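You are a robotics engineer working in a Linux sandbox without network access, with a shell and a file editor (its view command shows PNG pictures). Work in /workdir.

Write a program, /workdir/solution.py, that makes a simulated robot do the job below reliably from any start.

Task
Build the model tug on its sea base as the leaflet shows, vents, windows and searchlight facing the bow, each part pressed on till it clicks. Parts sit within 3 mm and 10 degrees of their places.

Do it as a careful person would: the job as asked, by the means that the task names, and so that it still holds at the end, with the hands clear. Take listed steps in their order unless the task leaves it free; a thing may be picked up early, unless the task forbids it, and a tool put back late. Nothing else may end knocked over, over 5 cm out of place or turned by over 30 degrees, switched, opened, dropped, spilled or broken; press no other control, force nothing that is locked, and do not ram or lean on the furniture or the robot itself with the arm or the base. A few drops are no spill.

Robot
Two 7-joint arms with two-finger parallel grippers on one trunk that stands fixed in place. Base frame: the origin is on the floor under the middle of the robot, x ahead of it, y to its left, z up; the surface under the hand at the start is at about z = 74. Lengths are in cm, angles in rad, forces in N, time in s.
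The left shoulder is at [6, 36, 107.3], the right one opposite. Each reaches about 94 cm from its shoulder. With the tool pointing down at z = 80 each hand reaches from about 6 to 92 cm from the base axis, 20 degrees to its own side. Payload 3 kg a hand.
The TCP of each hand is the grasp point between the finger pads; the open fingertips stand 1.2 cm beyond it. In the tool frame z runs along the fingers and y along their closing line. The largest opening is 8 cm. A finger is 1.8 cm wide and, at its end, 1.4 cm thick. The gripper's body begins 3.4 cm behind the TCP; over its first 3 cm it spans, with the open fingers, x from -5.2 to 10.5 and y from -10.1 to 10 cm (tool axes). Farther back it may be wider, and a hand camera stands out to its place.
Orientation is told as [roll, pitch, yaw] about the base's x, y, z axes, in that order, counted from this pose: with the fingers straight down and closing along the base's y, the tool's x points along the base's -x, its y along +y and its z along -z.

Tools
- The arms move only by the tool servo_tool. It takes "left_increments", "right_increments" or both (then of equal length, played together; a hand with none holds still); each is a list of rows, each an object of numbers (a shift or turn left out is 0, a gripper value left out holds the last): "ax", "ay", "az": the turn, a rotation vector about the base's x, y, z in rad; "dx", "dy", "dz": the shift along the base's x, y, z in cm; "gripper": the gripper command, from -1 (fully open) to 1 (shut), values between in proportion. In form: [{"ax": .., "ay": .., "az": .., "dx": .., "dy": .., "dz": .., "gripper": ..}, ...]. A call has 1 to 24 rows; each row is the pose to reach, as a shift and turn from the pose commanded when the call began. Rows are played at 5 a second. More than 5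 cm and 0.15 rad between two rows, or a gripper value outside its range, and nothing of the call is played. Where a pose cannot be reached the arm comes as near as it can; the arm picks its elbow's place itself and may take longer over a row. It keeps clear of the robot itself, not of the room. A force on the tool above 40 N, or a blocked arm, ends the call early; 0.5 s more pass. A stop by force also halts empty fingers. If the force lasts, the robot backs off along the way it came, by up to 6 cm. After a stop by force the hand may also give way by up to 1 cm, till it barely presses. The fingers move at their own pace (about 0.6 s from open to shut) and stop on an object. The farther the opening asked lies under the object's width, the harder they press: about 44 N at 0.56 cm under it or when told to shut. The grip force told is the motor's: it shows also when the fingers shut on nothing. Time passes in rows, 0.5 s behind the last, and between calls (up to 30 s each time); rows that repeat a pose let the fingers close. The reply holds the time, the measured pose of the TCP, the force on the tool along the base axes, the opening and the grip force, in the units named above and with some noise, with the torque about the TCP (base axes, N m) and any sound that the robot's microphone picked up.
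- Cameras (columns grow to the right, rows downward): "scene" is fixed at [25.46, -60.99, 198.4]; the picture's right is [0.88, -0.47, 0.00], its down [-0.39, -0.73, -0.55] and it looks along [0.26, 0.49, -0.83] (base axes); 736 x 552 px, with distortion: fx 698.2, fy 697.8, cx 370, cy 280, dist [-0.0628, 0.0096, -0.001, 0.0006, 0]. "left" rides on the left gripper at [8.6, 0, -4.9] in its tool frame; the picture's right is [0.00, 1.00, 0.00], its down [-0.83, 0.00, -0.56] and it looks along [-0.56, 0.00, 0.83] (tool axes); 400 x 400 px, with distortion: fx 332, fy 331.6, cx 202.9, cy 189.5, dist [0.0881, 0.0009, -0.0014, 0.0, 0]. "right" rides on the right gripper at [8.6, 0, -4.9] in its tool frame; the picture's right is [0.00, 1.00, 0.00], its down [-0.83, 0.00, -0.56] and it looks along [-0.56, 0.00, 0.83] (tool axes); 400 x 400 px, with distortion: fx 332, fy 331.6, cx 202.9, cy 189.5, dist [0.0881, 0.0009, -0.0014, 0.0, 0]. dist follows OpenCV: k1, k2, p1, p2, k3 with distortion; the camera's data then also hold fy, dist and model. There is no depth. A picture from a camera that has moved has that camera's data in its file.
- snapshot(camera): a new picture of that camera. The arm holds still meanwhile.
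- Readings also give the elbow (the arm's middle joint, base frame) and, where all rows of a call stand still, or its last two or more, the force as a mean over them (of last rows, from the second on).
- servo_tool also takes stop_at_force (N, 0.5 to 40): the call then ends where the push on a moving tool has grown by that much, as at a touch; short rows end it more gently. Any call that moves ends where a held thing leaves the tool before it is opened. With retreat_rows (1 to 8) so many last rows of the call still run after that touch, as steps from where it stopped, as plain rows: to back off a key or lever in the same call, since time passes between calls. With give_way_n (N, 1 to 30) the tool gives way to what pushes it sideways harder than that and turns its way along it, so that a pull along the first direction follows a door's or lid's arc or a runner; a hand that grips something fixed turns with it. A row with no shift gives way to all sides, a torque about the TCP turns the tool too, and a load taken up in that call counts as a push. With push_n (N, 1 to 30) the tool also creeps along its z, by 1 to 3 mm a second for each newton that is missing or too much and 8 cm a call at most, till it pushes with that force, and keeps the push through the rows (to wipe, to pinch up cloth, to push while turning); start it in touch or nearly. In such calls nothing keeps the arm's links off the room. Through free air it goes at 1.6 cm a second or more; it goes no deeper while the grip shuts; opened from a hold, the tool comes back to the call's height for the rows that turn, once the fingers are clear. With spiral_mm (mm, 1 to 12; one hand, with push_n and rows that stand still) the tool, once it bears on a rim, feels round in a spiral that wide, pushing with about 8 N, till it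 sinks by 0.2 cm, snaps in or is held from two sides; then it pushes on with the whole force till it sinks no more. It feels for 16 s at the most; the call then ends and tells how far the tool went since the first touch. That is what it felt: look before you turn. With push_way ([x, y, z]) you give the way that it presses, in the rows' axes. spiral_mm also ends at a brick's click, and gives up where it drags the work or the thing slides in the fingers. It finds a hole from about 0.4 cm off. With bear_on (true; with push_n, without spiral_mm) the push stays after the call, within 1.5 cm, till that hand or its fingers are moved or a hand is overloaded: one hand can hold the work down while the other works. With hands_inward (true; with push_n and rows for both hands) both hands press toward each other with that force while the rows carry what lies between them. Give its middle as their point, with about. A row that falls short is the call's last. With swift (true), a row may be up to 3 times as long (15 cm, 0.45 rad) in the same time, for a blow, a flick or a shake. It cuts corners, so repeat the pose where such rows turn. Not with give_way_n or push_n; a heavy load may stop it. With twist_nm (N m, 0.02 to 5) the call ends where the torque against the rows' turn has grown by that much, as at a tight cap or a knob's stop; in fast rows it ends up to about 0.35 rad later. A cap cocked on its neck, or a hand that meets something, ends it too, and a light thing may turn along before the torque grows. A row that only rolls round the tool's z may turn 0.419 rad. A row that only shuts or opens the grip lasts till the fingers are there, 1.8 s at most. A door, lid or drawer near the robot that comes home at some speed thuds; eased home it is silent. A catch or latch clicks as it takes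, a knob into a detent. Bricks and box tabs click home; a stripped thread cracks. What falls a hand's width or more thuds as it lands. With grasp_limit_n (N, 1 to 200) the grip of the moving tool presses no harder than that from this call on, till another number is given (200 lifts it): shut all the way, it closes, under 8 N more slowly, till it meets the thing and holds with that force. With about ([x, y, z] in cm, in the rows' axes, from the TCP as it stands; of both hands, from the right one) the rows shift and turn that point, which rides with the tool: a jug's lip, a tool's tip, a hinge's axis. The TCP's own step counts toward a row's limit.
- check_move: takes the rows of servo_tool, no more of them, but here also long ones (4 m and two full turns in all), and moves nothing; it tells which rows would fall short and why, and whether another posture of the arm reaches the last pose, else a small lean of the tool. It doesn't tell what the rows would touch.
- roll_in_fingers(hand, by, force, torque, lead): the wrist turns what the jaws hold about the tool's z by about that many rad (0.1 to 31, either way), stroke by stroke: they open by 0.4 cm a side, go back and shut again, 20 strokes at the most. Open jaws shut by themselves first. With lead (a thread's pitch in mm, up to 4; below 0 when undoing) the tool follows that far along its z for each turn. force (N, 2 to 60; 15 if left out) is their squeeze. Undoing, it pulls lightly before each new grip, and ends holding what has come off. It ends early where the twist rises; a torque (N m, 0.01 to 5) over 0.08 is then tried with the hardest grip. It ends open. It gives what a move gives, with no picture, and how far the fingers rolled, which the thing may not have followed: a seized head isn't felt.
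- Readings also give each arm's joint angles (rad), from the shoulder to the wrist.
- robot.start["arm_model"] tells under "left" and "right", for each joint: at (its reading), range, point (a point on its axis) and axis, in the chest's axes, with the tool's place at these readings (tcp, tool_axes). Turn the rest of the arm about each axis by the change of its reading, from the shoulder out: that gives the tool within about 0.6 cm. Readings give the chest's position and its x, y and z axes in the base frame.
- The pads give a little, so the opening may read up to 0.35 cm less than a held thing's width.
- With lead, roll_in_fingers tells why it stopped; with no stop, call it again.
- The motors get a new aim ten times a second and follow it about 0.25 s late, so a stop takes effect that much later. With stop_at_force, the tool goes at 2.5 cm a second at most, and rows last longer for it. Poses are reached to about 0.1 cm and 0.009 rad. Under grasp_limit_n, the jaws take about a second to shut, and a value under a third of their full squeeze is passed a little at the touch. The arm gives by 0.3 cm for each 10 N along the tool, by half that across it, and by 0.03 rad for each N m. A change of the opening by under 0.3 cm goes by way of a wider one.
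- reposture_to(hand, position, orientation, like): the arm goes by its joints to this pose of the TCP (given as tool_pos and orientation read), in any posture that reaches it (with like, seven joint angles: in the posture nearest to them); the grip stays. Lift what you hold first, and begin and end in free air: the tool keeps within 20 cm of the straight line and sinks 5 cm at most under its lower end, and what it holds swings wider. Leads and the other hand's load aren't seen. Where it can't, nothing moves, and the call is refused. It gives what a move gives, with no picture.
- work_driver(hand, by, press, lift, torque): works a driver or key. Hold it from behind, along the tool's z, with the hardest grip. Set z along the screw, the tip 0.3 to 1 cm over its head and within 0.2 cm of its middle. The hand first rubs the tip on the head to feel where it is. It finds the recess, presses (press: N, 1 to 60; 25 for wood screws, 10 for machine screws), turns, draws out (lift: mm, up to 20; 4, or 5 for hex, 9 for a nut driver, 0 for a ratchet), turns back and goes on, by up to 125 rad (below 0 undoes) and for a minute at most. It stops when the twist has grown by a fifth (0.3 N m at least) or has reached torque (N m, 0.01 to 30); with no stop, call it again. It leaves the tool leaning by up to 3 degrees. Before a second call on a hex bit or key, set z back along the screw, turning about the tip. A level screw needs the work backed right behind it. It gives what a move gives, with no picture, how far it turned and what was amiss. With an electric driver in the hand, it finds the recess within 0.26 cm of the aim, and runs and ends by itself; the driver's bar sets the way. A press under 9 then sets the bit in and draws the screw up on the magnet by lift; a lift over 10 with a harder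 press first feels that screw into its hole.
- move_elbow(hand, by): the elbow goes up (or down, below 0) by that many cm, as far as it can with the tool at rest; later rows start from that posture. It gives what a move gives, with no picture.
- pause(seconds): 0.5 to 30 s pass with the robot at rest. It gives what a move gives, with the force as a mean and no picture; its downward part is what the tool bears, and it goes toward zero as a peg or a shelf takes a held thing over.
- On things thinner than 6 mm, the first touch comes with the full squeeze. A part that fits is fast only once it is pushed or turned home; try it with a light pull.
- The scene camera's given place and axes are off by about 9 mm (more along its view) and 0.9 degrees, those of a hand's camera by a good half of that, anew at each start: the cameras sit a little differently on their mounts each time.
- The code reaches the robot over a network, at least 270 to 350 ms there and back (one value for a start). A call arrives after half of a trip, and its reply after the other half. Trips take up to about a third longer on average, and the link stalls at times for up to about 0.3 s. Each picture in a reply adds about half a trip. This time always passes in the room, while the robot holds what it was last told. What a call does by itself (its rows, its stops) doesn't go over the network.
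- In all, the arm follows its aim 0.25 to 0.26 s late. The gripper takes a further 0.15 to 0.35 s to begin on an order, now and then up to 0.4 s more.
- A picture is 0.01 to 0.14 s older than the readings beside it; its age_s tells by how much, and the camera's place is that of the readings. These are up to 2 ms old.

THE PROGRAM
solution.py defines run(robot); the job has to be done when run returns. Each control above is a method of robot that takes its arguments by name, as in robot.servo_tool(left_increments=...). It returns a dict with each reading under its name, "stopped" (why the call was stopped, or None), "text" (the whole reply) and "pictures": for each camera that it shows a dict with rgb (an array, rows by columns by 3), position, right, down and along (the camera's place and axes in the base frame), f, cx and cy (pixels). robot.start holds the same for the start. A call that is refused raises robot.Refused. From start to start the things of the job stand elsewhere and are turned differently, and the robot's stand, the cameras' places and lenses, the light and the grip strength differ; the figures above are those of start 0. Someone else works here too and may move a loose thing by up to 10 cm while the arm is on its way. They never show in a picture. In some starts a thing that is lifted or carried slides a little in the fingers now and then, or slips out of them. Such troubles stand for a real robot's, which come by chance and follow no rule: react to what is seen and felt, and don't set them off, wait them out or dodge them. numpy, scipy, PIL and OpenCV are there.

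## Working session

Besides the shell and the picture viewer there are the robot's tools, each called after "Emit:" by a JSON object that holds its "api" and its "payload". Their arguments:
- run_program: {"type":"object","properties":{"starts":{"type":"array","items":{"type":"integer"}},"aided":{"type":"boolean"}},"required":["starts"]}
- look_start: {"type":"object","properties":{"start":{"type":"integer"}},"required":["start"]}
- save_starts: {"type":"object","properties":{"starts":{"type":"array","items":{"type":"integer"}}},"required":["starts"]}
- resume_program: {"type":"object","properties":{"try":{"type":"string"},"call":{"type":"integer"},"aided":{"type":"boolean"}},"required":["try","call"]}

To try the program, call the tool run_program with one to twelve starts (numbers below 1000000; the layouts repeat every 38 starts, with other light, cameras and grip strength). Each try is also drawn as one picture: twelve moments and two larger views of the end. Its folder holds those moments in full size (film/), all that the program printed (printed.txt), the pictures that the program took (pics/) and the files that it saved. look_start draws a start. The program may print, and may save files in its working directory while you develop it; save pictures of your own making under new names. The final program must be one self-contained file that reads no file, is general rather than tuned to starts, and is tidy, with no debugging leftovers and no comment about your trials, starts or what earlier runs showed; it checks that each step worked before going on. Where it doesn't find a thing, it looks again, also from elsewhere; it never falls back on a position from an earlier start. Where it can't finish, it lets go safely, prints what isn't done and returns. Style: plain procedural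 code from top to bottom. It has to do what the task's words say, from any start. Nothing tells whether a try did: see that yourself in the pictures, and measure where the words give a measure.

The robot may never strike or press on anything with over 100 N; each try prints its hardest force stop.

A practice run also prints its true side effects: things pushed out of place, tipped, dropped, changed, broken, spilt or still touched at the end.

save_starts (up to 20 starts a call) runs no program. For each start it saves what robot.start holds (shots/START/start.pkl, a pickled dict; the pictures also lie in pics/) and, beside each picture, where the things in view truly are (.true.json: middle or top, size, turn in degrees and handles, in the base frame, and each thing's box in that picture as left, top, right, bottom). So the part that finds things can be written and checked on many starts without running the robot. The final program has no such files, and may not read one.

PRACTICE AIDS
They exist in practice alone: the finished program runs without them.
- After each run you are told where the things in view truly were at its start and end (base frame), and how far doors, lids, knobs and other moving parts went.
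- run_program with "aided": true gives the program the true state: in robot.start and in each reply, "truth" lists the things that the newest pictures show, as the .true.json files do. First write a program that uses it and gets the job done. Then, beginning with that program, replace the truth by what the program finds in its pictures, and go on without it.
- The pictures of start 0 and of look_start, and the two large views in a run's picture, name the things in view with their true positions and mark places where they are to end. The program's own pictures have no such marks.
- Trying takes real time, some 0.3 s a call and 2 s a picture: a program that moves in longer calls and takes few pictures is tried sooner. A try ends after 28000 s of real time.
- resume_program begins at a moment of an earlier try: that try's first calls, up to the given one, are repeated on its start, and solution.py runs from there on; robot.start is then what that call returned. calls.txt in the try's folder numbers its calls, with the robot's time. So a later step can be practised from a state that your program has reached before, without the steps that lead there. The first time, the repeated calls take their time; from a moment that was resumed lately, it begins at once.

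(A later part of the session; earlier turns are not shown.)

```bash
cd /workdir && cat src/g_plan.py
```

```text
# ---------------------------------------------------------------- planning grips and paths

job = {}     # the boat so far and its pose, the leaflet's pose, the loose parts and the other things on the table
GAP = 1.6    # how much wider than a part the fingers open to take it
RELEASE_GAP = 1.2
TIP_ROOM = 0.2  # how far the fingertips stay over what a part stands on
REGRIP = 4   # the cost of putting a part down to take it anew
HOPELESS = 20  # the cost of a grip by which a part cannot be seated
HOVER = 2.0  # the height over its seat from which a part is lined up
PITCHES, ROLLS = np.radians([0, 11, -11, 22, -22, 32, -32, 42, -42]), np.radians([0, 8, -8, 15, -15, 22, -22])


def stands(pose):
    return tilt_of(pose) < 0.45


def scene_without(part=None):
    loose = [(MODELS[p["kind"]], p["pose"]) for p in job["loose"] if p is not part and p["pose"] is not None]
    return [(job["boat"], job["base"]), (MODELS["leaflet"], job["leaflet"]), *loose]


def cloud(model, pose):
    if "cloud" not in model:
        model["cloud"] = np.vstack([model["corners"], skin_of(model, int(200 * model["radius"]))[0]])
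    return carry(pose, model["cloud"])


def obstacles(part=None):
    return np.vstack([job["others"], *[cloud(*thing) for thing in scene_without(part)]])


def near(points, place, radius=34):
    return points[np.linalg.norm(points[:, :2] - place[:2], axis=1) < radius]


def gaps(pose, boxes, points):
    """How far each of some boxes, given in a pose's frame, stays from the points and from the table."""
    local = pose[:3, :3].T @ (points - pose[:3, 3]).T
    for axis in (2, 0, 1):
        local = local[:, (local[axis] > boxes[:, 0, axis].min() - 2) & (local[axis] < boxes[:, 1, axis].max() + 2)]
    x, y, z = (np.maximum(boxes[:, :1, axis] - local[axis], local[axis] - boxes[:, 1:, axis]) for axis in range(3))
    return (np.maximum(np.maximum(x, y), z).min(1, initial=2),
            (boxes * pose[2, :3]).min(1).sum(1) + pose[2, 3] - TABLE_Z)


def clearances(hand, pose, boxes, points):
    """The gaps of some boxes on a tool, followed by those of the forearm's end."""
    along = pose[:3, 2]
    aside = unit(np.cross(along, shoulder(hand) - pose[:3, 3]))
    wrist = pose_of(pose[:3, 3] - WRIST_BACK * along, np.c_[np.cross(aside, along), aside, along])
    return np.hstack([gaps(pose, boxes, points), gaps(wrist, FOREARM_BOXES, points)])


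def awkwardness(hand, pose, width, points):
    """The cost of working at a tool pose, and of the way in and out; infinite where the hand cannot."""
    spare, room, boxes = np.inf, np.inf, hand_boxes(width)
    for shift in (0 * UP, -3 * pose[:3, 2], 3 * UP, 9 * UP - 4 * pose[:3, 2]):
        spare = min(spare, reach_to_spare(hand, shifted(pose, shift)))
        if spare < 0.3:
            return np.inf
        apart, above = clearances(hand, shifted(pose, shift), boxes, points)
        room = min(room, apart[:6].min() * 4 - 0.2, apart[6:].min(), above[6:].min())
        if room < -0.5 or above.min() < 0.1:
            return np.inf
    return 0.1 * max(0, 4 - spare) + max(0, 1.5 - spare) + 0.6 * max(0, 1.5 - room) + 8 * max(0, 0.6 - room)


def best_seat(hand, held, kind, width, points):
    """The easiest way to seat a part that lies so in the hand: (cost, its pose on the base)."""
    def cost(place):
        tool = job["base"] @ place @ inverse(held)
        eye = (tool @ rig["mount"][hand])[:3, 3]
        sight = (job["base"] @ place)[:3, 3] + 0.8 * UP - eye
        blind = cast(job["boat"], job["base"], eye, unit(sight)[None])[0][0] < np.linalg.norm(sight)
        return awkwardness(hand, tool, width + RELEASE_GAP, points) + 1.5 * blind

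    count = SYMMETRY.get(kind, 1)
    places = [upright(*job["seat"], 2 * np.pi * k / count) for k in range(count)]
    return min(((cost(place), place) for place in places), key=first)


def seating_cost(hand, part, grip, width, points, otherwise):
    """What it costs to seat a part by a grip, or what it costs otherwise if that is too tight a fit.
    As long as a socket has not been seen, this is a mean over its turns."""
    turns = np.radians((0, 30, 60)) if part["kind"] in ROUND and not part["socket"] else (0,)
    costs = [best_seat(hand, inverse(grip) @ upright(0, 0, 0, yaw), part["kind"], width, points)[0] for yaw in turns]
    return np.mean([cost if cost < job["tightest"] else otherwise for cost in costs])


def tool_turn(yaw, pitch=0.0, roll=0.0):
    return turn(UP * yaw) @ turn((0, pitch, 0)) @ turn((roll, 0, 0)) @ TOOL_DOWN


def lowest_points(rotation, width):
    """How high the lowest points of the fingers and of the rest of the hand are over the TCP."""
    lowest = (hand_boxes(width) * rotation[2]).min(1).sum(1)
    return np.array([lowest[:6].min(), lowest[6:].min()])


def standing_grips(kind, table=GRIPS):
    """Ways to take a standing part, as (cost, the tool's pose in its frame, width), the plainest first."""
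    grips = []
    rolls = ROLLS[:1] if kind in SLENDER else ROLLS
    for (angle, x, z, width, dislike), side, pitch, roll in product(table[kind], (90, -90), PITCHES, rolls):
        rotation = tool_turn(np.radians(angle + side), pitch, roll)
        fingers, body = z + lowest_points(rotation, width + GAP)
        raised = max(0, (z - 1.2 if table is PEG_GRIPS else TIP_ROOM) - fingers)
        if raised < (0.3 if table is PEG_GRIPS else 0.8 if width > 3.5 else 0.5) and body + raised > 0.4:
            cost = dislike + 2 * abs(pitch) + (4 if kind == "hull" else 12) * abs(roll)
            grips.append((cost, pose_of((x, 0, z + raised), rotation), width))
    return sorted(grips, key=first)


def best_release(kind, held, width):
    """How to let a held part go so that it ends most nearly upright, seen from the place on the table:
    (cost, the tool's pose, how far the part falls, the pose in which it comes to rest)."""
    model, releases = MODELS[kind], []
    leans = [*product(np.arange(-50, 51, 5), [0]), *product([0], np.arange(-55, 56, 10))]
    for rotation in [held[:3, :3].T] + [tool_turn(0, *np.radians(lean)) for lean in leans]:
        pose, lean = set_down(model, rotation @ held[:3, :3]), tilt_of(rotation @ TOOL_DOWN)
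        tool = pose @ inverse(held)
        fall = max(0, *((0.15, 0.7) - lowest_points(rotation, width + RELEASE_GAP) - tool[2, 3]))
        if lean < 1 and fall < 5:
            rested = tipped_to_rest(model, pose[:3, :3])
            swing = turn_vector(rested @ pose[:3, :3].T)
            unlucky = tipped_to_rest(model, turn(-0.12 * unit(swing)) @ pose[:3, :3])
            cost = 3 * (tilt_of(rested) + tilt_of(unlucky)) + 2 * np.linalg.norm(swing) + fall + 0.5 * lean
            releases.append((cost, shifted(tool, fall * UP), fall, set_down(model, rested)))
    return min(releases, key=first)


def pad_gap(model, grip, side):
    """How far from the TCP one finger's pad meets a part, by a grip given in the part's frame."""
    pad = carry(grip, [(x, 0, z) for x, z in product(np.linspace(-0.9, 0.9, 13), np.linspace(-0.3, 1.2, 11))])
    eye = carry(grip, (0, 500 * side, 0))
    return 500 - cast(model, np.eye(4), eye, unit(pad - eye))[0].min()


def lying_grips(kind, pose):
    """Ways to take a part that has fallen over; the better they serve to stand it up, the less they cost."""
    model, up, grips = MODELS[kind], pose[2, :3], []
    lines = [line for line in np.eye(3)[:2 + (kind in LONG)] if abs(line @ up) < 0.45]
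    if kind in (*ROUND, "vent", "mast") and abs(up[2]) < 0.8:
        lines = [unit(np.cross(up, UP))]
    for line, side, pitch in product(lines, (1, -1), np.radians([0, 24, -24, 38, -38, 50, -50])):
        along = turn(pitch * line) @ unit((line @ up) * line - up)
        rotation = np.c_[np.cross(side * line, along), side * line, along]
        grip = pose_of(np.insert(LYING_GRIPS[kind], 1, 0) - 0.45 * along, rotation)
        fingers = lowest_points(pose[:3, :3] @ rotation, np.ptp(model["corners"] @ line) + GAP)[0]
        grip = shifted(grip, up * max(0, (model["corners"] @ up).min() + TIP_ROOM - grip[:3, 3] @ up - fingers))
        plus, minus = pad_gap(model, grip, 1), pad_gap(model, grip, -1)
        if 0.3 < plus + minus < 8 - GAP:
            grip = grip @ pose_of((0, (plus - minus) / 2, 0))
            grips.append((best_release(kind, inverse(grip), plus + minus)[0] + 0.5 * abs(pitch), grip, plus + minus))
    return sorted(grips, key=first)


def grips_for(kind, pose):
    return standing_grips(kind) if stands(pose) else lying_grips(kind, pose)


def best_grip(part, pose, grips, points, by_detour=None):
    """The best of some grips for a part at a pose, or None. Seating it counts too, if the cost is given
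    of doing so by a detour over the table."""
    best = dict(cost=np.inf)
    around = near(np.vstack([points, cloud(MODELS[part["kind"]], pose)]), pose[:3, 3])
    at_seat = near(points, carry(job["base"], job["seat"]))
    for (cost, grip, width), hand in product(grips, HANDS):
        cost += 0.01 * abs(pose[1, 3] - 36 * SIDE[hand])
        cost += sum(2 for other, tool in part["failed"] if other == hand and np.abs(tool - pose @ grip).max() < 0.6)
        if cost < best["cost"]:
            cost += awkwardness(hand, pose @ grip, width + GAP, around)
        if cost < best["cost"] and by_detour:
            cost += seating_cost(hand, part, grip, width, at_seat, by_detour)
        if cost < best["cost"]:
            best = dict(cost=cost, hand=hand, grip=grip, width=width)
    return best if best["cost"] < np.inf else None


def plan_drag(part, plan, points):
    """A pose nearby to which a part can be drawn by a grip, and where there is room to take it."""
    model, start, grips = MODELS[part["kind"]], part["pose"], standing_grips(part["kind"])[:40]
    tree, best = cKDTree(near(points, start[:3, 3])), (np.inf, None)
    room = min(1.0, tree.query(cloud(model, start))[0].min() - 0.1)
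    for distance, heading, yaw in product((3, 6), np.arange(8) * np.pi / 4, (0, 0.3, -0.3)):
        way = [shifted(start @ upright(0, 0, 0, share * yaw), share * distance * turn(UP * heading)[:, 0])
               for share in (0.5, 1)]
        if all(tree.query(cloud(model, pose))[0].min() > room
               and awkwardness(plan["hand"], pose @ plan["grip"], plan["width"] + GAP, tree.data) < plan["cost"] + 1
               for pose in way):
            taking = best_grip(part, way[1], grips, points) or dict(cost=20 + way[1][0, 3])
            best = min(best, (taking["cost"] + 0.05 * distance + abs(yaw), way[1]), key=first)
    return best[1]


def next_grips(part, stance, points):
    """The few grips that serve best once a part rests in a stance: (cost, hand, grip, width)."""
    at_seat, suited = near(points, carry(job["base"], job["seat"])), []
    for (cost, grip, width), hand in product(grips_for(part["kind"], stance), HANDS):
        if len(suited) < 8 or cost < suited[-1][0]:
            cost += seating_cost(hand, part, grip, width, at_seat, HOPELESS) if stands(stance) else 0
            suited = sorted([*suited, (cost, hand, grip, width)], key=first)[:8]
    return suited


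def plan_rest(hand, part, release, stance):
    """A free place on the table, as a pose, where a held part can be let go and taken again a better way; or None."""
    model, points, best = MODELS[part["kind"]], obstacles(part), (np.inf, None)
    suited, tree = next_grips(part, stance, points), cKDTree(points[:, :2])
    places = GRID[::8, ::8][job["bare"][::8, ::8]]
    merit = (np.minimum(tree.query(places)[0], model["radius"] + 7)
             - 0.15 * np.linalg.norm(places - (58, 8 * SIDE[hand]), axis=1))
    for _ in range(16):
        place = places[merit.argmax()]
        around = near(points, place)
        for yaw in np.arange(12) * np.pi / 6:
            spot = upright(*place, TABLE_Z, yaw)
            cost = awkwardness(hand, spot @ release, part["width"] + RELEASE_GAP, around)
            if cost < best[0] and tree.query(cloud(model, spot @ stance)[:, :2])[0].min() > 1.5:
                cost += min([40] + [more + awkwardness(taker, spot @ stance @ grip, width + GAP, around)
                                    for more, taker, grip, width in suited])
                best = min(best, (cost, spot), key=first)
        if not suited or best[0] < suited[0][0] + 1.2:
            break
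        merit[np.linalg.norm(places - place, axis=1) < 7] = -np.inf
    return best[1]


def plan_touch(kind, place, spots):
    """How to reach one of some spots of a seated part with the fingertips: the hand, its pose and its opening."""
    pose, best = job["base"] @ place, (5, None)
    points = near(obstacles(), pose[:3, 3])
    for pitch, (x, z, width), hand, degrees in product(PITCHES[:5], spots, HANDS, range(90, 450, 30)):
        cost = 4 * abs(pitch) + 0.3 * (degrees % 90 > 0) + 0.5 * (hand != job["hand"]) + 0.1 * width
        if cost < best[0] and (width == 0 or degrees % 180 == 0):
            rotation = tool_turn(np.radians(degrees), pitch)
            tip = (-0.6 * np.sign(rotation[2, 0]) * (pitch != 0), 0.4 * (kind == "mast"), 1.2)
            tool = pose @ pose_of((x, 0, z) - rotation @ tip, rotation)
            cost += awkwardness(hand, shifted(tool, 0.7 * UP), width, points)
            best = min(best, (cost, (hand, tool, width)), key=first)
    return best[1]


def load_of(hand):
    return next((part for part in job["loose"] if part["held"] is not None and hand == job["hand"]), None)


def plan_way(hand, goal, boxes, may_rise):
    """The corners of a way up, across and down to a pose on which some boxes on the tool stay clear; or None."""
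    start, points, best = tool_pose(hand), obstacles(), (0.3, None)
    for rise, bend in product((0, 2, 4, 7, 10, 14, 18, 23, -3, -6, -10, -15, -30), (False, True)):
        level = max(start[2, 3], goal[2, 3]) + rise
        ends = [shifted(start, UP * max(0, level - start[2, 3]) * may_rise),
                shifted(goal, UP * max(0, level - goal[2, 3]))]
        drawn_in = [shifted(pose, (min(0, 62 - pose[0, 3]), 0, 0)) for pose in ends]
        way, room = [ends[0], *drawn_in * bend, ends[1]], 2.0
        for pose in way[:1] * int(ends[0][2, 3] > start[2, 3]) + path_through(hand, way, 0.7):
            room = min(room, clearances(hand, pose, boxes, points).min(), 3 * reach_to_spare(hand, pose) + 1.2)
            if room <= best[0]:
                break
        best = max(best, (room, way), key=first)
        if room >= 2.0:
            break
    return best[1]


def travel(hand, goal, width=None):
    """Moves the tool and what it holds to a pose, clear of everything. Tells whether it got there."""
    boxes, load = hand_boxes(max(opening(hand), width or 0)), load_of(hand)
    if load:
        width = None
        corners = carry(load["held"], MODELS[load["kind"]]["corners"])
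        boxes = np.vstack([boxes, [[corners.min(0), corners.max(0)]]])
    for may_rise in (True, False):
        way = plan_way(hand, goal, boxes, may_rise)
        if way is not None and (way[0][2, 3] < tool_pose(hand)[2, 3] + 0.3 or move(hand, way[0])):
            return move(hand, *way[1:], width=width) and (way[-1][2, 3] < goal[2, 3] + 0.3
                                                          or move(hand, goal, pace=0.6))
    return False
```

```bash
cd /workdir && sed -n 1,330p src/h_job.py
```

```text
# ---------------------------------------------------------------- looking round

LOOK_Z = 103.0
SURVEY = [(42, 10, 0.0), (44, 30, 0.0), (52, 10, 0.9), (70, 8, 0.1), (71, 32, -0.1), (60, 38, -1.2)]
# Views from over the table's sides tell how tall the things there are.
OUTLOOKS = [(48, 53, -0.5), (68, 50, -1.35)]
# The certainty from which a part counts as seen; much else looks like the pale ones.
SURE = {kind: 0.24 for kind in GRIPS} | {"deckhouse": 0.45, "vent": 0.35, "roof": 0.38}


def look(hand):
    return read_table(take_view(hand))


def park_pose(hand):
    return tool_at((38, 44 * SIDE[hand], 105), -0.9 * SIDE[hand])


def park(hand):
    """Takes a hand out of the way, and its arm back to an easy posture."""
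    pose = park_pose(hand)
    if np.linalg.norm(tool_pose(hand)[:3, 3] - pose[:3, 3]) < 2:
        return True
    if not (travel(hand, pose, 8) if "others" in job else move(hand, pose, width=8)):
        return False
    joints = rig["reading"][f"{hand}_joint angles"]
    easy = rig["easy"].setdefault(hand, joints)
    if np.abs(np.subtract(joints, easy)).max() > 0.6:
        try:
            note(rig["robot"].reposture_to(hand=hand, position=pose[:3, 3].tolist(), like=easy,
                                           orientation=[0, 0, -0.9 * SIDE[hand]]))
        except rig["robot"].Refused:
            pass
    return True


def can_look(hand, pose):
    return reach_to_spare(hand, pose) > 0.5 and (
        "others" not in job or clearances(hand, pose, hand_boxes(8), obstacles()).min() > 1.2)


def look_from(hand, poses):
    """Views from those of the poses that the hand gets to."""
    go = travel if "others" in job else move
    if not park(OTHER[hand]):
        return []
    return [look(hand) for pose in poses if can_look(hand, pose) and go(hand, pose, width=8)]


def look_round(target, distance, hand=None):
    """Views of a point from three sides."""
    hand = hand or ("left" if target[1] > 0 else "right")
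    heading, poses = np.arctan2(*(target - shoulder(hand))[1::-1]), []
    for yaw in (-0.9, 0, 0.9):
        choices = [aimed_at(hand, target, distance + farther, heading + share * yaw, pitch)
                   for farther, share, pitch in ((0, 1, -0.1), (0, 1, -0.35), (7, 1, -0.25), (7, 0.5, -0.4))]
        poses += [pose for pose in choices if can_look(hand, pose)][:1]
    return look_from(hand, poses)


def survey(aside=0, viewpoints=SURVEY):
    """Views of the whole table from both hands; aside varies the viewpoints."""
    return [view for hand in HANDS for view in look_from(hand, [
        tool_at((x - 3 * aside, SIDE[hand] * (y + 3 * aside), LOOK_Z), SIDE[hand] * (yaw - 0.3 * aside))
        for x, y, yaw in viewpoints])]


def calibrate(views):
    """Finds the sea base, and on it how each camera truly sits on its hand. Adds its views to the others."""
    guess = guess_base(views)
    if guess is None:
        return None
    for hand in HANDS[::-1]:
        middle, _ = wrist_window(hand, guess[:3, 3])
        views += look_from(hand, [aimed_at(hand, guess[:3, 3] + 2 * UP, 28, middle + SIDE[hand] * yaw, pitch)
                                  for yaw, pitch in ((-1.9, 0.15), (0, 0), (1.9, 0.15))])
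    guess, fits = guess_base(views), []
    for yaw in (0, np.pi):
        rig["trim"] = {hand: np.eye(4) for hand in HANDS}
        fit = fit_pose(MODELS["base"], guess @ upright(0, 0, 0, yaw), views, (), (30, 20, 12, 6, 3, 2), trimmed=HANDS)
        fits.append((*fit, rig["trim"]))
    pose, share, rig["trim"] = max(fits, key=second)
    return pose if share > 0.68 else None


def calibrate_closely(views):
    """Refines the base's pose and the cameras' mounts with close views of the sea from opposite sides."""
    target = carry(job["base"], (7, -1.5, 2.4))
    for hand in HANDS:
        middle, _ = wrist_window(hand, target)
        views = views + look_from(hand, [aimed_at(hand, target, 15, middle + yaw) for yaw in (-1.6, 0, 1.6)])
    job["base"] = fit_pose(MODELS["base"], job["base"], views, scene_without()[1:], (6, 3, 2, 2), trimmed=HANDS)[0]


def map_table():
    """Looks over the table till it knows the base, the leaflet's stand and all else that stands there."""
    views = [read_table(view_of(hand, rig["start"]["pictures"][hand])) for hand in HANDS]
    for attempt in range(3):
        views += survey(attempt)
        job["base"] = calibrate(views)
        job["leaflet"] = None if job["base"] is None else find_leaflet(views, [(job["boat"], job["base"])])
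        if job["leaflet"] is not None:
            break
        views = []
    else:
        return False
    for part in sorted(job["loose"], key=lambda part: -MODELS[part["kind"]]["radius"]):
        spot(part, views, search(part["kind"], views, scene_without(part)))
    job["others"] = other_things(views + survey(0, OUTLOOKS), scene_without())
    taken, seen = carve(views, at_height(GRID, TABLE_Z + 0.6))
    job["foreign"] = cv2.dilate((taken & ~covered(scene_without(), GRID, 2.5)).astype(np.uint8), np.ones((5, 5))) > 0
    bare = (~taken | covered(scene_without()[2:], GRID, 3)) & (seen > 1) & (np.abs(GRID - (67, 0)) < (22, 47)).all(2)
    job["bare"] = cv2.erode(bare.astype(np.uint8), np.ones((15, 15))) > 0
    calibrate_closely(views)
    return True


def spot(part, views, found):
    """Takes the best of what a search found in some views for the part, if it is sure enough, and tells so."""
    kind = part["kind"]
    if found and found[0][0] > SURE[kind]:
        part.update(pose=found[0][1], views=views_of(MODELS[kind], found[0][1], views, 4), socket=False)
    return part["pose"] is not None


def sweeps(part):
    """Sets of views in which to seek a part: of where it last was, of the boat and of the whole table."""
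    if part["last"] is not None:
        yield look_round(np.r_[part["last"][:2], TABLE_Z], 36)
    yield survey(1)
    yield [view for hand in HANDS for view in look_round(job["base"][:3, 3] + 3 * UP, 33, hand)]
    yield survey(-1)


def seek(part):
    """Looks for a part, however it may lie, and makes sure of it from close by. Tells whether it was found."""
    def around(place, found, within):
        return [entry for entry in found if (np.linalg.norm(carry(entry[1], model["middle"]) - place) < 6) == within]

    kind, model, others = part["kind"], MODELS[part["kind"]], scene_without(part)
    fallen = None if part["last"] is None else ~job["foreign"]
    for views in sweeps(part):
        found = [entry for entry in search(kind, views, others, fallen) if entry[0] > 0.4 * SURE[kind]]
        for _ in range(3):
            if not found:
                break
            place = carry(found[0][1], model["middle"])
            close = look_round(place, 19 + 1.2 * model["radius"])
            if spot(part, close, around(place, search(kind, close, others, fallen), True)):
                if fallen is None:
                    job["others"] = job["others"][~covered([(model, part["pose"])], job["others"][:, :2], 2.5)]
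                    job["foreign"] &= ~covered([(model, part["pose"])], GRID, 3.5)
                return True
            found = around(place, found, False)
    return False


def recheck(part, view):
    """Refits a loose part to a close view, and tells whether it is still about where it was."""
    kind, others, level = part["kind"], scene_without(part), tilt_of(part["pose"]) < 0.01
    pose, share = fit_pose(MODELS[kind], part["pose"], [view], others, WIDE)
    moved = np.linalg.norm((pose - part["pose"])[:3, 3])
    if share < (0.45 if level else 0.3) or (kind == "hull" and moved > 0.8):
        part.update(last=part["pose"][:3, 3], pose=None)
        return False
    part["views"] = [view] + part["views"] * int(moved < 0.4)
    pose = settle(kind, pose, part["views"], others)[1]
    if kind in ROUND and level:
        pose = upright(*pose[:3, 3], yaw_of(part["pose"]))
    change, part["pose"] = inverse(part["pose"]) @ pose, pose
    return np.linalg.norm(change[:3, 3]) < 0.8 and np.linalg.norm(turn_vector(change)) < 0.2


def fit_boat(pose, views, others=(), reaches=(9, 4, 2, 2)):
    return fit_pose(job["boat"], pose, views, [*scene_without()[1:], *others], reaches, (1, 1, 1e-4, 1e-5, 1e-5, 0.1))


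def refit_boat(views, others=()):
    """Refits the boat to some views, and tells whether they show it about where it was."""
    pose, share = fit_boat(job["base"], views, others)
    shown = share > (0.3 if np.linalg.norm((pose - job["base"])[:3, 3]) < 0.25 else 0.5)
    if shown:
        job["base"] = pose
    return shown


def find_boat(hand):
    """Looks for the boat round where it last was, and tells whether it is there."""
    for distance in (40, 46):
        views = look_round(job["base"][:3, 3], distance, hand)
        guess = guess_base(views, 12)
        starts = [job["base"]] + ([] if guess is None else [guess @ upright(0, 0, 0, yaw) for yaw in (0, np.pi)])
        pose, share = max((fit_boat(start, views, (), (30, 20, 12, 6, 3, 2)) for start in starts), key=second)
        if share > 0.55:
            job["base"] = pose
            return True
    return False


# ---------------------------------------------------------------- handling a part

# How far a part may have moved as the fingers shut on it, and since: across them, along their closing line and up.
SHUTTING = (0.15, 0.15, 0.02, 0.003, 0.003, 0.02)
SLIDING = (0.02, 0.05, 0.4, 0.005, 0.02, 0.01)


def holds(hand, part):
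    return abs(opening(hand) - part["width"]) < 0.5 and opening(hand) > 0.1


def refit_held(part, view, doubt):
    """Refits how a part lies in the fingers, if the view shows it well enough."""
    kind, fits = part["kind"], []
    # In the hand's shade the grey roof may look brighter or darker than what lies behind it.
    view = dict(view, either_way=kind == "roof")
    for slide in (0, 0.35, 0.7) if doubt is SLIDING else (0,):
        pose, share = fit_pose(MODELS[kind], shifted(view["tool"] @ part["held"], -slide * UP), [view],
                               scene_without(part), (12, 6, 3, 2), (*doubt[:5], 1e-4 if kind in ROUND else doubt[5]),
                               turn(UP * yaw_of(view["tool"])))
        fits.append((share - 0.1 * slide, pose))
    share, pose = max(fits, key=first)
    if share > 0.42:
        part["held"] = inverse(view["tool"]) @ pose


def back_off(hand, width):
    """Opens the fingers and draws them back along themselves."""
    set_opening(hand, min(width, 8))
    move(hand, shifted(tool_pose(hand), -3.5 * tool_pose(hand)[:3, 2]), pace=0.3)


def grasp(part, plan, force=200):
    """Shuts the fingers on a part by a planned grip, after a last close look. Tells whether they have it."""
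    hand, grip, wide, tool = plan["hand"], plan["grip"], plan["width"] + GAP, part["pose"] @ plan["grip"]
    top = cloud(MODELS[part["kind"]], part["pose"])[:, 2].max() - tool[2, 3]
    job["hand"] = hand
    if park(OTHER[hand]) and travel(hand, tool @ pose_of((0, 0, (top + 3.5) / tool[2, 2])), wide):
        if recheck(part, look(hand)):
            tool = part["pose"] @ grip
            if (move(hand, tool @ pose_of((0, 0, -0.8)), stop_at_force=6)
                    and move(hand, tool, pace=0.07, stop_at_force=6)):
                set_opening(hand, 0, grasp_limit_n=force)
                if holds(hand, plan):
                    return True
            back_off(hand, wide)
        elif part["pose"] is not None:
            return False
    part["failed"].append((hand, tool))
    park(hand)
    return False


def pick_up(part, plan):
    """Takes a part and lifts it. Tells whether it is in the hand."""
    hand, origin = plan["hand"], part["pose"]
    if not grasp(part, plan):
        return False
    held = pose_of((inverse(tool_pose(hand)) @ part["pose"])[:3, 3], plan["grip"][:3, :3].T)
    part.update(held=held, width=opening(hand), origin=origin, pose=None)
    if stands(origin):
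        refit_held(part, look(hand), SHUTTING)
    move(hand, shifted(tool_pose(hand), 3 * UP), pace=0.4)
    return holds(hand, part)


def drag(part):
    """Draws a long part by a peg to where it can be taken. Tells whether it could try."""
    points = obstacles(part)
    plan = best_grip(part, part["pose"], standing_grips(part["kind"], PEG_GRIPS), points)
    goal = plan and plan_drag(part, plan, points)
    if goal is None:
        return False
    if grasp(part, plan, 12):
        move(plan["hand"], goal @ inverse(part["pose"]) @ tool_pose(plan["hand"]), pace=0.2, stop_at_force=8)
        back_off(plan["hand"], plan["width"] + GAP)
        part.update(pose=None, last=goal[:3, 3])
    return True


def socket_yaw(part, view, pose):
    """How the square socket in a round part's underside is turned in the part's frame, or None."""
    square = np.moveaxis(np.mgrid[-2:2:0.025, -2:2:0.025], 0, -1)
    tones, _ = sample(view, "tones", carry(pose, at_height(square, 0)))
    hue = (np.log(SOLIDS[part["kind"]][0][1]) @ TONES)[1:]
    coloured = (tones[..., 1:] @ hue / (hue @ hue) > 0.5).astype(np.uint8)
    outlines = cv2.findContours(coloured, cv2.RETR_EXTERNAL, cv2.CHAIN_APPROX_NONE)[0]
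    if not outlines:
        return None
    face = cv2.fillConvexPoly(np.zeros_like(coloured), cv2.convexHull(max(outlines, key=cv2.contourArea)), 1)
    face = cv2.erode(face, cv2.getStructuringElement(cv2.MORPH_ELLIPSE, (17, 17))) > 0
    if not face.any():
        return None
    dark = face & (tones[..., 0] < np.mean(np.percentile(tones[face, 0], (10, 70))))
    count, patches, stats, _ = cv2.connectedComponentsWithStats(dark.astype(np.uint8))
    if count < 2:
        return None
    hole = square[patches == 1 + stats[1:, cv2.CC_STAT_AREA].argmax()] @ (1, 1j)
    hole -= hole.mean()
    corners = np.sum(hole ** 4) / np.sum(np.abs(hole) ** 4)
    return np.angle(-corners) / 4 if abs(corners) > 0.25 and 0.4 < len(hole) * 0.025 ** 2 < 1.4 else None


def read_socket(hand, part):
    """Shows a round part's underside to the other hand, to learn how its socket is turned."""
    side, other = SIDE[hand], OTHER[hand]
    ready = tool_at((50, 14 * side, 104), 0)
    shown = tool_at((50, 12 * side, 104), 0, (-side * np.pi / 2, 0, 0))
    if travel(hand, ready) and move(hand, shown) and holds(hand, part):
        face = shown @ part["held"]
        for distance, pitch in ((16, -0.97), (18, -0.8), (15, -1.05)):
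            viewpoint = aimed_at(other, face[:3, 3], distance, np.arctan2(face[1, 2], face[0, 2]), pitch)
            move(other, shifted(viewpoint, (0, -8 * side, 0)), viewpoint)
            yaw = socket_yaw(part, look(other), tool_pose(hand) @ part["held"])
            if yaw is not None:
                part.update(held=part["held"] @ upright(0, 0, 0, yaw), socket=True)
                break
        move(other, shifted(viewpoint, (0, -12 * side, 0)), park_pose(other))
    if tool_pose(hand)[2, 3] > 100:
        move(hand, ready)
    return part["socket"]


def push_down(hand, force):
    """Pushes straight down, giving way to the sides, till something clicks or the tool sinks no more."""
    clicks = rig["heard"].count("snap")
    for _ in range(5):
        height = tool_pose(hand)[2, 3]
        servo(hand, [{}] * 10, push_n=force, push_way=[0, 0, -1], give_way_n=1)
```

```bash
cd /workdir && sed -n 330,600p src/h_job.py; cat dev/tail.py; cat dev/x_drag.py
```

```text
        servo(hand, [{}] * 10, push_n=force, push_way=[0, 0, -1], give_way_n=1)
        if rig["heard"].count("snap") > clicks or tool_pose(hand)[2, 3] > height - 0.08:
            break


def let_go(hand, part):
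    part.update(held=None, last=tool_pose(hand)[:3, 3])
    back_off(hand, part["width"] + RELEASE_GAP)


def put_down(hand, part):
    """Lets a held part go on a free place of the table, as upright as the grip allows, or else where it was taken."""
    _, release, fall, stance = best_release(part["kind"], part["held"], part["width"])
    spot_there = plan_rest(hand, part, release, stance)
    choices = [] if spot_there is None else [(spot_there @ release, spot_there @ stance)]
    for tool, pose in choices + [(part["origin"] @ inverse(part["held"]), part["origin"])]:
        if holds(hand, part) and travel(hand, shifted(tool, HOVER * UP)):
            held = part["held"]
            if stands(part["origin"]):
                refit_held(part, look(hand), SLIDING)
            slid = max(0, (tool @ (held - part["held"]))[2, 3])
            move(hand, shifted(tool, UP * (max(0, slid - fall) + 0.3 * (fall < 0.1))), pace=0.1, stop_at_force=3)
            if fall < 0.1:
                push_down(hand, 2)
            let_go(hand, part)
            if stands(part["origin"]) and tilt_of(pose) < 0.02:
                part.update(pose=upright(*pose[:3, 3], yaw_of(pose)), views=[])
            return
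    move(hand, shifted(tool_pose(hand), UP * (TABLE_Z - tool_pose(hand)[2, 3]) * holds(hand, part)), stop_at_force=2)
    let_go(hand, part)


# ---------------------------------------------------------------- pressing parts on

SHIFTS = [(0, 0), (0.15, 0), (-0.15, 0), (0, 0.15), (0, -0.15)]
FARTHER_SHIFTS = [(0.3, 0), (-0.3, 0), (0.2, 0.2), (-0.2, -0.2), (0.2, -0.2), (-0.2, 0.2)]
TWISTS = [0.07, -0.07, 0.14, -0.14]


def open_joints():
    """How many of the parts on the boat have not been heard to click, or have popped loose since."""
    return len(job["built"]) - rig["heard"].count("snap") + rig["heard"].count("pop")


def offsets_to_try(kind, depths):
    """Shifts and twists with which to feel for a peg. The twists are tried where the part came down deepest."""
    yield from ((shift, 0) for shift in SHIFTS)
    yield from ((min(depths, key=depths.get), twist) for twist in TWISTS if kind not in LONG)
    yield from ((shift, 0) for shift in FARTHER_SHIFTS)


def line_up(hand, part):
    """Looks at a held part and the boat under it, and tells whether the boat is still about where it was."""
    view = look(hand)
    refit_held(part, view, SLIDING)
    load = [(MODELS[part["kind"]], view["tool"] @ part["held"])]
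    if part["kind"] not in LONG and refit_boat([view], load):
        return True
    load.append((make_model([(block(*box.T.ravel()), UNKNOWN) for box in hand_boxes(opening(hand))]), view["tool"]))
    pose, share = fit_boat(job["base"], [look(OTHER[hand])], load)
    return share > 0.4 and np.linalg.norm((pose - job["base"])[:3, 3]) < 1


def press_on(hand, part, place):
    """Lines a held part up over its place on the boat and pushes it onto its peg. Tells whether it went on."""
    def over(height, shift=(0, 0), twist=0.0):
        tool = shifted(job["base"] @ place @ upright(0, 0, 0, twist), height * UP) @ inverse(part["held"])
        return shifted(tool, turn(UP * yaw_of(tool)) @ (*shift, 0))

    def height():
        return tool_pose(hand)[2, 3] - over(0)[2, 3]

    def goes_on(shift, twist):
        if kind == "roof":
            # Clicked home while held, the roof would jerk the wheelhouse loose: fingertips press it on later.
            move(hand, over(0.28, shift, twist), pace=0.01, give_way_n=1, stop_at_force=3)
            return height() < 0.43
        clicks = rig["heard"].count("snap")
        push_down(hand, force)
        if kind in LONG and height() > 0.3:
            servo(hand, [{}] * 6, push_n=force + 4, push_way=[0, 0, -1], spiral_mm=3)
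        elif rig["heard"].count("snap") == clicks and height() < clear - 0.55:
            push_down(hand, 1.5 * force)
        return height() < (0.25 if rig["heard"].count("snap") == clicks else clear - 0.35)

    kind, depths = part["kind"], {}
    force, clear = PUSH.get(kind, LIGHT_PUSH), PEG_HEIGHTS[kind] + 0.3
    for found_anew in (False, True):
        if not (park(OTHER[hand]) and travel(hand, over(HOVER))):
            return False
        if line_up(hand, part) or found_anew:
            break
        if not find_boat(OTHER[hand]):
            return False
    for shift, twist in offsets_to_try(kind, depths):
        if not (holds(hand, part) and move(hand, over(clear, shift, twist), pace=0.15, stop_at_force=4)):
            break
        if goes_on(shift, twist):
            return True
        depths[shift] = min(height(), depths.get(shift, np.inf))
        move(hand, shifted(tool_pose(hand), (clear - height()) * UP), pace=0.15)
    move(hand, shifted(tool_pose(hand), 1.5 * UP), pace=0.3)
    return False


def seat_part(hand, part):
    """Seats a held part and lets it go, unless there is too little room for the hand. Tells whether it is on."""
    for _ in range(2):
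        if part["kind"] in ROUND and not (part["socket"] or read_socket(hand, part)):
            break
        cost, place = best_seat(hand, part["held"], part["kind"], part["width"], obstacles(part))
        if cost > job["tightest"] + 1 or not holds(hand, part):
            break
        if press_on(hand, part, place):
            let_go(hand, part)
            set_built([*job["built"], (part["kind"], place)])
            job["loose"] = [other for other in job["loose"] if other is not part]
            return True
        part["socket"] = False
    return False


def fit_part(kind):
    """Brings a loose part of a kind to its seat, with as many new tries as it needs. Tells whether it is on."""
    part = min((part for part in job["loose"] if part["kind"] == kind),
               key=lambda part: (part["pose"] is None, part["last"] is None))
    for job["tightest"] in (4, 6, 8, 10):
        by_detour = REGRIP + next_grips(dict(part, socket=True), np.eye(4), obstacles(part))[0][0]
        if by_detour < HOPELESS:
            break
    for _ in range(24):
        if part["baffled"] > 2 or (part["pose"] is None and not seek(part)):
            return False
        standing = stands(part["pose"])
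        plan = best_grip(part, part["pose"], grips_for(kind, part["pose"]), obstacles(part), standing * by_detour)
        if kind in LONG and standing and (plan is None or plan["cost"] > 9) and drag(part):
            continue
        if plan is None:
            job["foreign"] |= covered([(MODELS[kind], part["pose"])], GRID, 2)
            part.update(pose=None, baffled=part["baffled"] + 1)
            continue
        hand = plan["hand"]
        if kind in LONG and standing:
            yaw = coordinates(hand, job["base"] @ upright(*job["seat"], 0) @ plan["grip"])[3]
            views = look_from(hand, [aimed_at(hand, carry(job["base"], job["seat"]), 20, yaw)])
            if not (refit_boat(views) or find_boat(hand)):
                return False
        if pick_up(part, plan) and standing:
            if seat_part(hand, part):
                return True
            job["tightest"] += holds(hand, part)
        if part["held"] is not None and holds(hand, part):
            put_down(hand, part)
        elif part["held"] is not None:
            let_go(hand, part)
    return False


def touch(kind, place, factor):
    """Presses on a part of the boat with the fingertips. Gives how much too high it stands (0 if not reached)."""
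    pinching = kind == "wheelhouse" and any(other == "roof" for other, _ in job["built"])
    plan = plan_touch(kind, place, PINCH if pinching else TOUCHES[kind])
    if plan is None:
        return 0
    hand, tool, width = plan
    job["hand"], over = hand, shifted(tool, (3.6 if pinching else 2.2) * UP)
    if not (park(OTHER[hand]) and travel(hand, over, width)):
        return 0
    arrived = move(hand, tool if pinching else shifted(tool, 0.45 * UP), pace=0.08, stop_at_force=2)
    if pinching and arrived:
        set_opening(hand, 0, grasp_limit_n=15)
    push_down(hand, factor * PUSH.get(kind, LIGHT_PUSH))
    height = tool_pose(hand)[2, 3] - tool[2, 3]
    if pinching:
        set_opening(hand, width)
    move(hand, shifted(tool_pose(hand), (over[2, 3] + 0.3 - tool_pose(hand)[2, 3]) * UP), pace=0.3)
    return 0 if pinching else height


def set_built(built):
    job["built"] = built
    job["boat"] = make_model(SOLIDS["base"] + [(carry(place, points), colour) for kind, place in built
                                               for points, colour in SOLIDS[kind]])


def loose_part(kind, last=None):
    return dict(kind=kind, pose=None, last=last, held=None, socket=False, failed=[], baffled=0)


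def close_joints(allowed):
    """Presses on the boat's parts till no more joints are open than allowed: first on the newest and on those that
    carry others. A part that turns out not to sit on its peg counts as loose again."""
    entries = job["built"][::-1]
    likely = [k for k, (kind, _) in enumerate(entries) if k == 0 or kind in CARRIERS]
    for group in (likely, [k for k in range(len(entries)) if k not in likely]):
        for factor, k in product((1, 1.5), group):
            kind, place = entries[k]
            if open_joints() <= allowed:
                return
            if abs(touch(kind, place, factor)) > 0.4 and open_joints() > allowed and (k == 0 or kind not in CARRIERS):
                set_built([entry for entry in job["built"] if entry is not entries[k]])
                job["loose"].append(loose_part(kind, (job["base"] @ place)[:3, 3]))
                return


# ---------------------------------------------------------------- the job

def steps_left():
    return [step for step in STEPS if not any(np.allclose(place[:3, 3], step[2]) for _, place in job["built"])]


def build():
    """Fits the parts in the leaflet's order, and sees to it that each joint has clicked."""
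    for _ in range(2 * len(STEPS)):
        _, kind, job["seat"] = steps_left()[0]
        still_open = max(0, open_joints())
        if not fit_part(kind):
            return
        close_joints(still_open)
        if not steps_left():
            close_joints(0)
        if not steps_left():
            return


def run(robot):
    rig.update(robot=robot, start=robot.start, reading={}, pose={}, heard=[], table={}, easy={},
               trim={hand: np.eye(4) for hand in HANDS})
    note(robot.start)
    rig["mount"] = {hand: inverse(tool_pose(hand)) @ camera_frame(robot.start["pictures"][hand]) for hand in HANDS}
    job.clear()
    job.update(hand=None, loose=[loose_part(kind) for _, kind, _ in STEPS])
    set_built([])
    if not map_table():
        print("Not done: the sea base or the leaflet was not found.")
        return
    try:
        build()
    except robot.Refused as refusal:
        print("The robot refused a move:", refusal)
        if load_of(job["hand"]):
            put_down(job["hand"], load_of(job["hand"]))
    for hand in HANDS:
        park(hand)
    if steps_left():
        print("Not done:", ", ".join(name for name, _, _ in steps_left()))
    elif open_joints() > 0:
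        print("Not done: a joint has not clicked.")


# ================================================================ development only
import pickle as _pk, time as _time, traceback as _tb, sys as _sys
np.set_printoptions(precision=2, suppress=True, linewidth=200)
_LOG, _TXT, _DEPTH, _TRUTH, _N = [], [], [0], {}, [0]
_KIND = {'model sea base': 'base', 'model hull': 'hull', 'deckhouse': 'deckhouse', 'wheelhouse': 'wheelhouse', 'wheelhouse roof': 'roof', 'cowl vent': 'vent', 'model smokestack': 'smokestack', 'lifeboat': 'lifeboat', 'model winch': 'winch', 'model mast': 'mast', 'model buoy': 'buoy'}
def _say(*a): _TXT.append(f"{_N[0]:3d} {_T[0]:5.0f} " + " " * _DEPTH[0] + " ".join(str(x) for x in a))
_T = [0.0]
def _p(pose): return "None" if pose is None else f"{pose[:3, 3]} y{np.degrees(yaw_of(pose)):.1f} t{np.degrees(tilt_of(pose)):.1f}"
def _tool(h, pose): c = coordinates(h, pose); return f"{c[:3]} y{np.degrees(c[3]):.0f} l{np.degrees(c[4:6]).round(0)}"
def _true(kind, pose):
    ts = [t for t in _TRUTH.get("now") or [] if _KIND.get(t["name"]) == kind]
    if not ts or pose is None: return ""
    m = carry(pose, MODELS[kind]["middle"]); t = min(ts, key=lambda t: np.linalg.norm(m - t["centre"])); n = SYMMETRY.get(kind, 1)
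    return f"| err {m - t['centre']} y{np.degrees(wrap(n * (yaw_of(pose) - np.radians(t['yaw']))) / n):.1f} tilt {t['tilt']}"
class _Robot:
    def __init__(s, r): s.r = r; s.start = r.start; s.Refused = r.Refused
    def __getattr__(s, name):
        def call(**kw):
            _N[0] += 1
            if _T[0] > _LIMIT: raise TimeoutError("dev limit")
            out = getattr(s.r, name)(**kw)
            _T[0] = out.get("time_s", _T[0])
            if name == "snapshot":
                _TRUTH["now"] = out.get("truth")
                if "heard" in out["text"]: _say("  > snapshot", out["text"][:200])
            if name != "snapshot":
                extra = [l[:150] for l in out["text"].split("\n") if not l.startswith(("left", "right", "time", "chest", "stops so"))]
                h = "left" if "left_increments" in kw or kw.get("hand") == "left" else "right"
                opts = {k: v for k, v in kw.items() if "increments" not in k and k not in ("push_way", "give_way_n", "like", "position", "orientation")}
                extra = [l for l in extra if not l.startswith("hardest")]
                if extra or out.get("stopped"):
                    _say("  >", name[:5], h[0], opts, out.get(h + "_tool_pos"), "F", out.get(h + "_wrist_force"), "w", out.get(h + "_gripper_width"), out.get("stopped") or "", extra)
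            return out
        return call
def _state():
    return dict(base=job.get("base"), leaflet=job.get("leaflet"), built=len(STEPS) - len(job["loose"]), parts=list(job["built"]),
                loose=[{k: v for k, v in p.items() if k != "views"} for p in job["loose"]])
_take = take_view
def take_view(hand):
    v = _take(hand); f = _sys._getframe(2); tag = []
    while f and len(tag) < 3:
        if f.f_code.co_name not in ("look", "wrapped", "look_from", "<listcomp>"): tag.append(f.f_code.co_name)
        f = f.f_back
    _LOG.append(dict(v, tag=" ".join(tag[:1]), call=_N[0], truth=_TRUTH.get("now"), state=_state(), q=rig["reading"][hand + "_joint angles"])); v["n"] = len(_LOG) - 1
    return v
def _wrap(name, before=None, after=None):
    if name not in globals(): return
    fn = globals()[name]
    def wrapped(*a, **k):
        if before: _say(name, before(*a, **k))
        _DEPTH[0] += 1
        try: out = fn(*a, **k)
        finally: _DEPTH[0] -= 1
        if after:
            text = after(out, *a, **k)
            if text is not None: _say(name, "->", text)
        return out
    globals()[name] = wrapped
_SH = [0, 0]
_wrap("fit_pose", after=lambda o, *a, **k: _SH.__setitem__(0, round(o[1], 2)))
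_wrap("settle", after=lambda o, *a, **k: _SH.__setitem__(1, round(o[0], 2)))
_wrap("search", after=lambda o, kind, *a, **k: f"{kind} " + " ".join(f"{c:.2f}{p[:3, 3].round(0)}t{np.degrees(tilt_of(p)):.0f}" for c, p in o[:3]))
_wrap("calibrate", after=lambda o, v: f"{_p(o)} {[(rig['trim'][h][:3, 3], turn_vector(rig['trim'][h]) * 100) for h in HANDS]}")
_wrap("find_leaflet", after=lambda o, *a: _p(o))
_wrap("fit_part", before=lambda kind, *a: f"=========== {kind}", after=lambda o, *a: o)
_wrap("seek", before=lambda part: part["kind"], after=lambda o, part: f"{_p(part['pose'])} {_true(part['kind'], part['pose'])}")
_wrap("grasp", before=lambda part, o, *a: f"{_p(part['pose'])} {o['hand']} cost {o['cost']:.1f} w{o['width']:.2f} {_tool(o['hand'], part['pose'] @ o['grip'])}", after=lambda r, part, o, *a: None if r else f"False w{opening(o['hand'])}")
_wrap("plan_drag", after=lambda o, *a: _p(o))
_wrap("calibrate_closely", after=lambda o, v: f"{_SH[0]} {_p(job['base'])} {_true('base', job['base'])} {[(rig['trim'][h][:3, 3], turn_vector(rig['trim'][h]) * 100) for h in HANDS]}")
_wrap("touch", after=lambda o, kind, *a: f"{kind} {o if o is None else round(o, 2)} open {open_joints()}")
_wrap("find_boat", after=lambda o, *a: f"{o} {_SH[0]} {_p(job['base'])}")
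_wrap("line_up", after=lambda o, h, part: None if o and part["kind"] not in LONG else f"{o} share {_SH[0]}")
_wrap("plan_rest", after=lambda o, *a: _p(o))
_wrap("recheck", after=lambda o, part, v: f"{o} #{v['n']} share {_SH[0]} cert {_SH[1]} {_p(part['pose'])} {_true(part['kind'], part['pose'])}")
_wrap("fit_pose", after=lambda o, *a, **k: _SH.append(round(o[1], 2)))
_wrap("refit_held", after=lambda o, part, v, d: f"#{v['n']} share {_SH[-3:] if d is SLIDING else _SH[0]} w{opening(v['hand'])} {part['held'][:3, 3]} {_true(part['kind'], v['tool'] @ part['held'])}")
_wrap("refit_boat", after=lambda o, vs, *a: f"{o} #{[v['n'] for v in vs]} share {_SH[0]} {_p(job['base'])} {_true('base', job['base'])}")
_wrap("socket_yaw", after=lambda o, part, v, pose: f"#{v['n']} {o if o is None else np.degrees(o).round(1)}")
_wrap("travel", after=lambda o, h, g, *a, **k: None if o else f"FAILED {h} {_tool(h, g)} at {_tool(h, tool_pose(h))}")
_wrap("move", after=lambda o, h, *g, **k: None if o else f"short {h} {_tool(h, g[-1])} at {_tool(h, tool_pose(h))} q {np.array(rig['reading'][h + '_joint angles'])}")
_wrap("press_on", before=lambda h, part, place: "to " + _tool(h, job["base"] @ place @ inverse(part["held"])), after=lambda o, *a: o)
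_wrap("put_down", before=lambda h, part: part["kind"])
_wrap("best_release", after=lambda o, *a: f"cost {o[0]:.1f} lean {np.degrees(tilt_of(o[1][:3, :3] @ TOOL_DOWN)):.0f} fall {o[2]:.1f} lands {np.degrees(tilt_of(o[3])):.0f}" if _sys._getframe(2).f_code.co_name == "put_down" else None)
_wrap("push_down", after=lambda o, h, f: f"{f} z{tool_pose(h)[2, 3]:.2f} {tool_pose(h)[:2, 3]} F{rig['reading'][h + '_wrist_force']} open {open_joints()}")
for _name in globals().get("_EXTRA", ()): _wrap(_name, after=lambda o, *a, **k: o)
# dev drops: the fingers are opened once while a part of these kinds is carried
_lift = pick_up
def pick_up(part, plan):
    ok = _lift(part, plan)
    if ok and _DROPS.get(part["kind"]):
        h = plan["hand"]; how = _DROPS[part["kind"]].pop(0); rng = np.random.default_rng(int(abs(tool_pose(h)[0, 3]) * 100))
        xy = carry(job["base"], how[1])[:2] if len(how) > 1 else plan_rest(h, part, *best_release(part["kind"], part["held"], part["width"])[1::2])[:2, 3]
        travel(h, tool_at((*xy, 74 + how[0]), rng.uniform(-1, 1), (*rng.uniform(-0.5, 0.5, 2), 0)))
        set_opening(h, 8); set_opening(h, 0); _say("DEV DROP", part["kind"]); return False
    return ok
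_run = run
def run(robot):
    try: _run(_Robot(robot))
    except Exception: _say(_tb.format_exc()); print("CRASH")
    finally:
        open("trace.txt", "w").write("\n".join(_TXT) + "\n")
        _pk.dump(dict(log=_LOG, start={k: v for k, v in robot.start.items()}, mount=rig["mount"], trim=rig["trim"], others=job.get("others"), bare=job.get("bare"), foreign=job.get("foreign")), open("log.pkl", "wb"))
        print("heard", rig["heard"].count("snap"), "snap", rig["heard"].count("pop"), "pop")
def _where(kind, at):
    ts = [t for t in _TRUTH.get("now") or [] if _KIND.get(t["name"]) == kind]
    return min(ts, key=lambda t: np.linalg.norm(np.array(t["centre"][:2]) - at[:2])) if ts else None
def build():
    tops = {"hull": (0.8, 3), "deckhouse": (-0.7, 2.2), "roof": (-0.8, 0.92), "wheelhouse": (0, 3.12), "winch": (0, 2.0), "lifeboat": (0, 1.33), "vent": (0, 3.8), "smokestack": (0, 5.83), "buoy": (0, 3.77)}
    for n, (kind, (x, z)) in enumerate(tops.items()):
        part = [p for p in job["loose"] if p["kind"] == kind and p["pose"] is not None][0]
        for force, pitch in ((2, 0), (2, 0.5)):
            pose = part["pose"]; hand = "left" if pose[1, 3] > 0 else "right"; job["hand"] = hand
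            pts = obstacles(part); tree = cKDTree(near(pts, pose[:3, 3]))
            ways = [turn(UP * k * np.pi / 6)[:, 0] for k in range(12)]
            way = max(ways, key=lambda w: min(tree.query(cloud(MODELS[kind], shifted(pose, s * w)))[0].min() for s in (1.5, 3)) - 0.3 * w[0])
            best = (np.inf, None)
            for yaw, sign in product(np.arange(12) * np.pi / 6, (1, -1)):
                R = tool_turn(yaw, sign * pitch); tip = (-0.9 * np.sign(R[2, 0]) * (pitch != 0), 0, 1.2)
                tool = pose_of(carry(pose, (x, 0, z)) - R @ tip, R)
                best = min(best, (awkwardness(hand, tool, 0, pts) + awkwardness(hand, shifted(tool, 3 * way), 0, pts), tool), key=first)
            tool = best[1]
            if tool is None or not (park(OTHER[hand]) and travel(hand, shifted(tool, 3 * UP), 0)): print(kind, "no"); continue
            move(hand, shifted(tool, 0.3 * UP), pace=0.08, stop_at_force=2); push_down(hand, force); p0 = tool_pose(hand)
            r = servo(hand, rows_from(p0, [shifted(p0, way * 3 * min(1, (k + 1) / 12)) for k in range(13)]), push_n=force, push_way=[0, 0, -1])
            d = tool_pose(hand)[:3, 3] - p0[:3, 3]
            move(hand, shifted(tool_pose(hand), 5 * UP), pace=0.3); set_opening(hand, 8); move(hand, shifted(tool_pose(hand), 6 * UP)); look(hand)
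            m = carry(pose, MODELS[kind]["middle"]); t = _where(kind, m)
            if t is None: print(kind, "unseen"); break
            print(f"{kind[:5]} p{pitch} went {(np.array(t['centre']) - m) @ way:.1f} dz {d[2]:.1f} tilt {t['tilt']} F{r[hand + '_wrist_force']}")
            if t["tilt"] > 10: break
            part["pose"] = upright(*t["centre"][:2], 74, np.radians(t["yaw"]))
```

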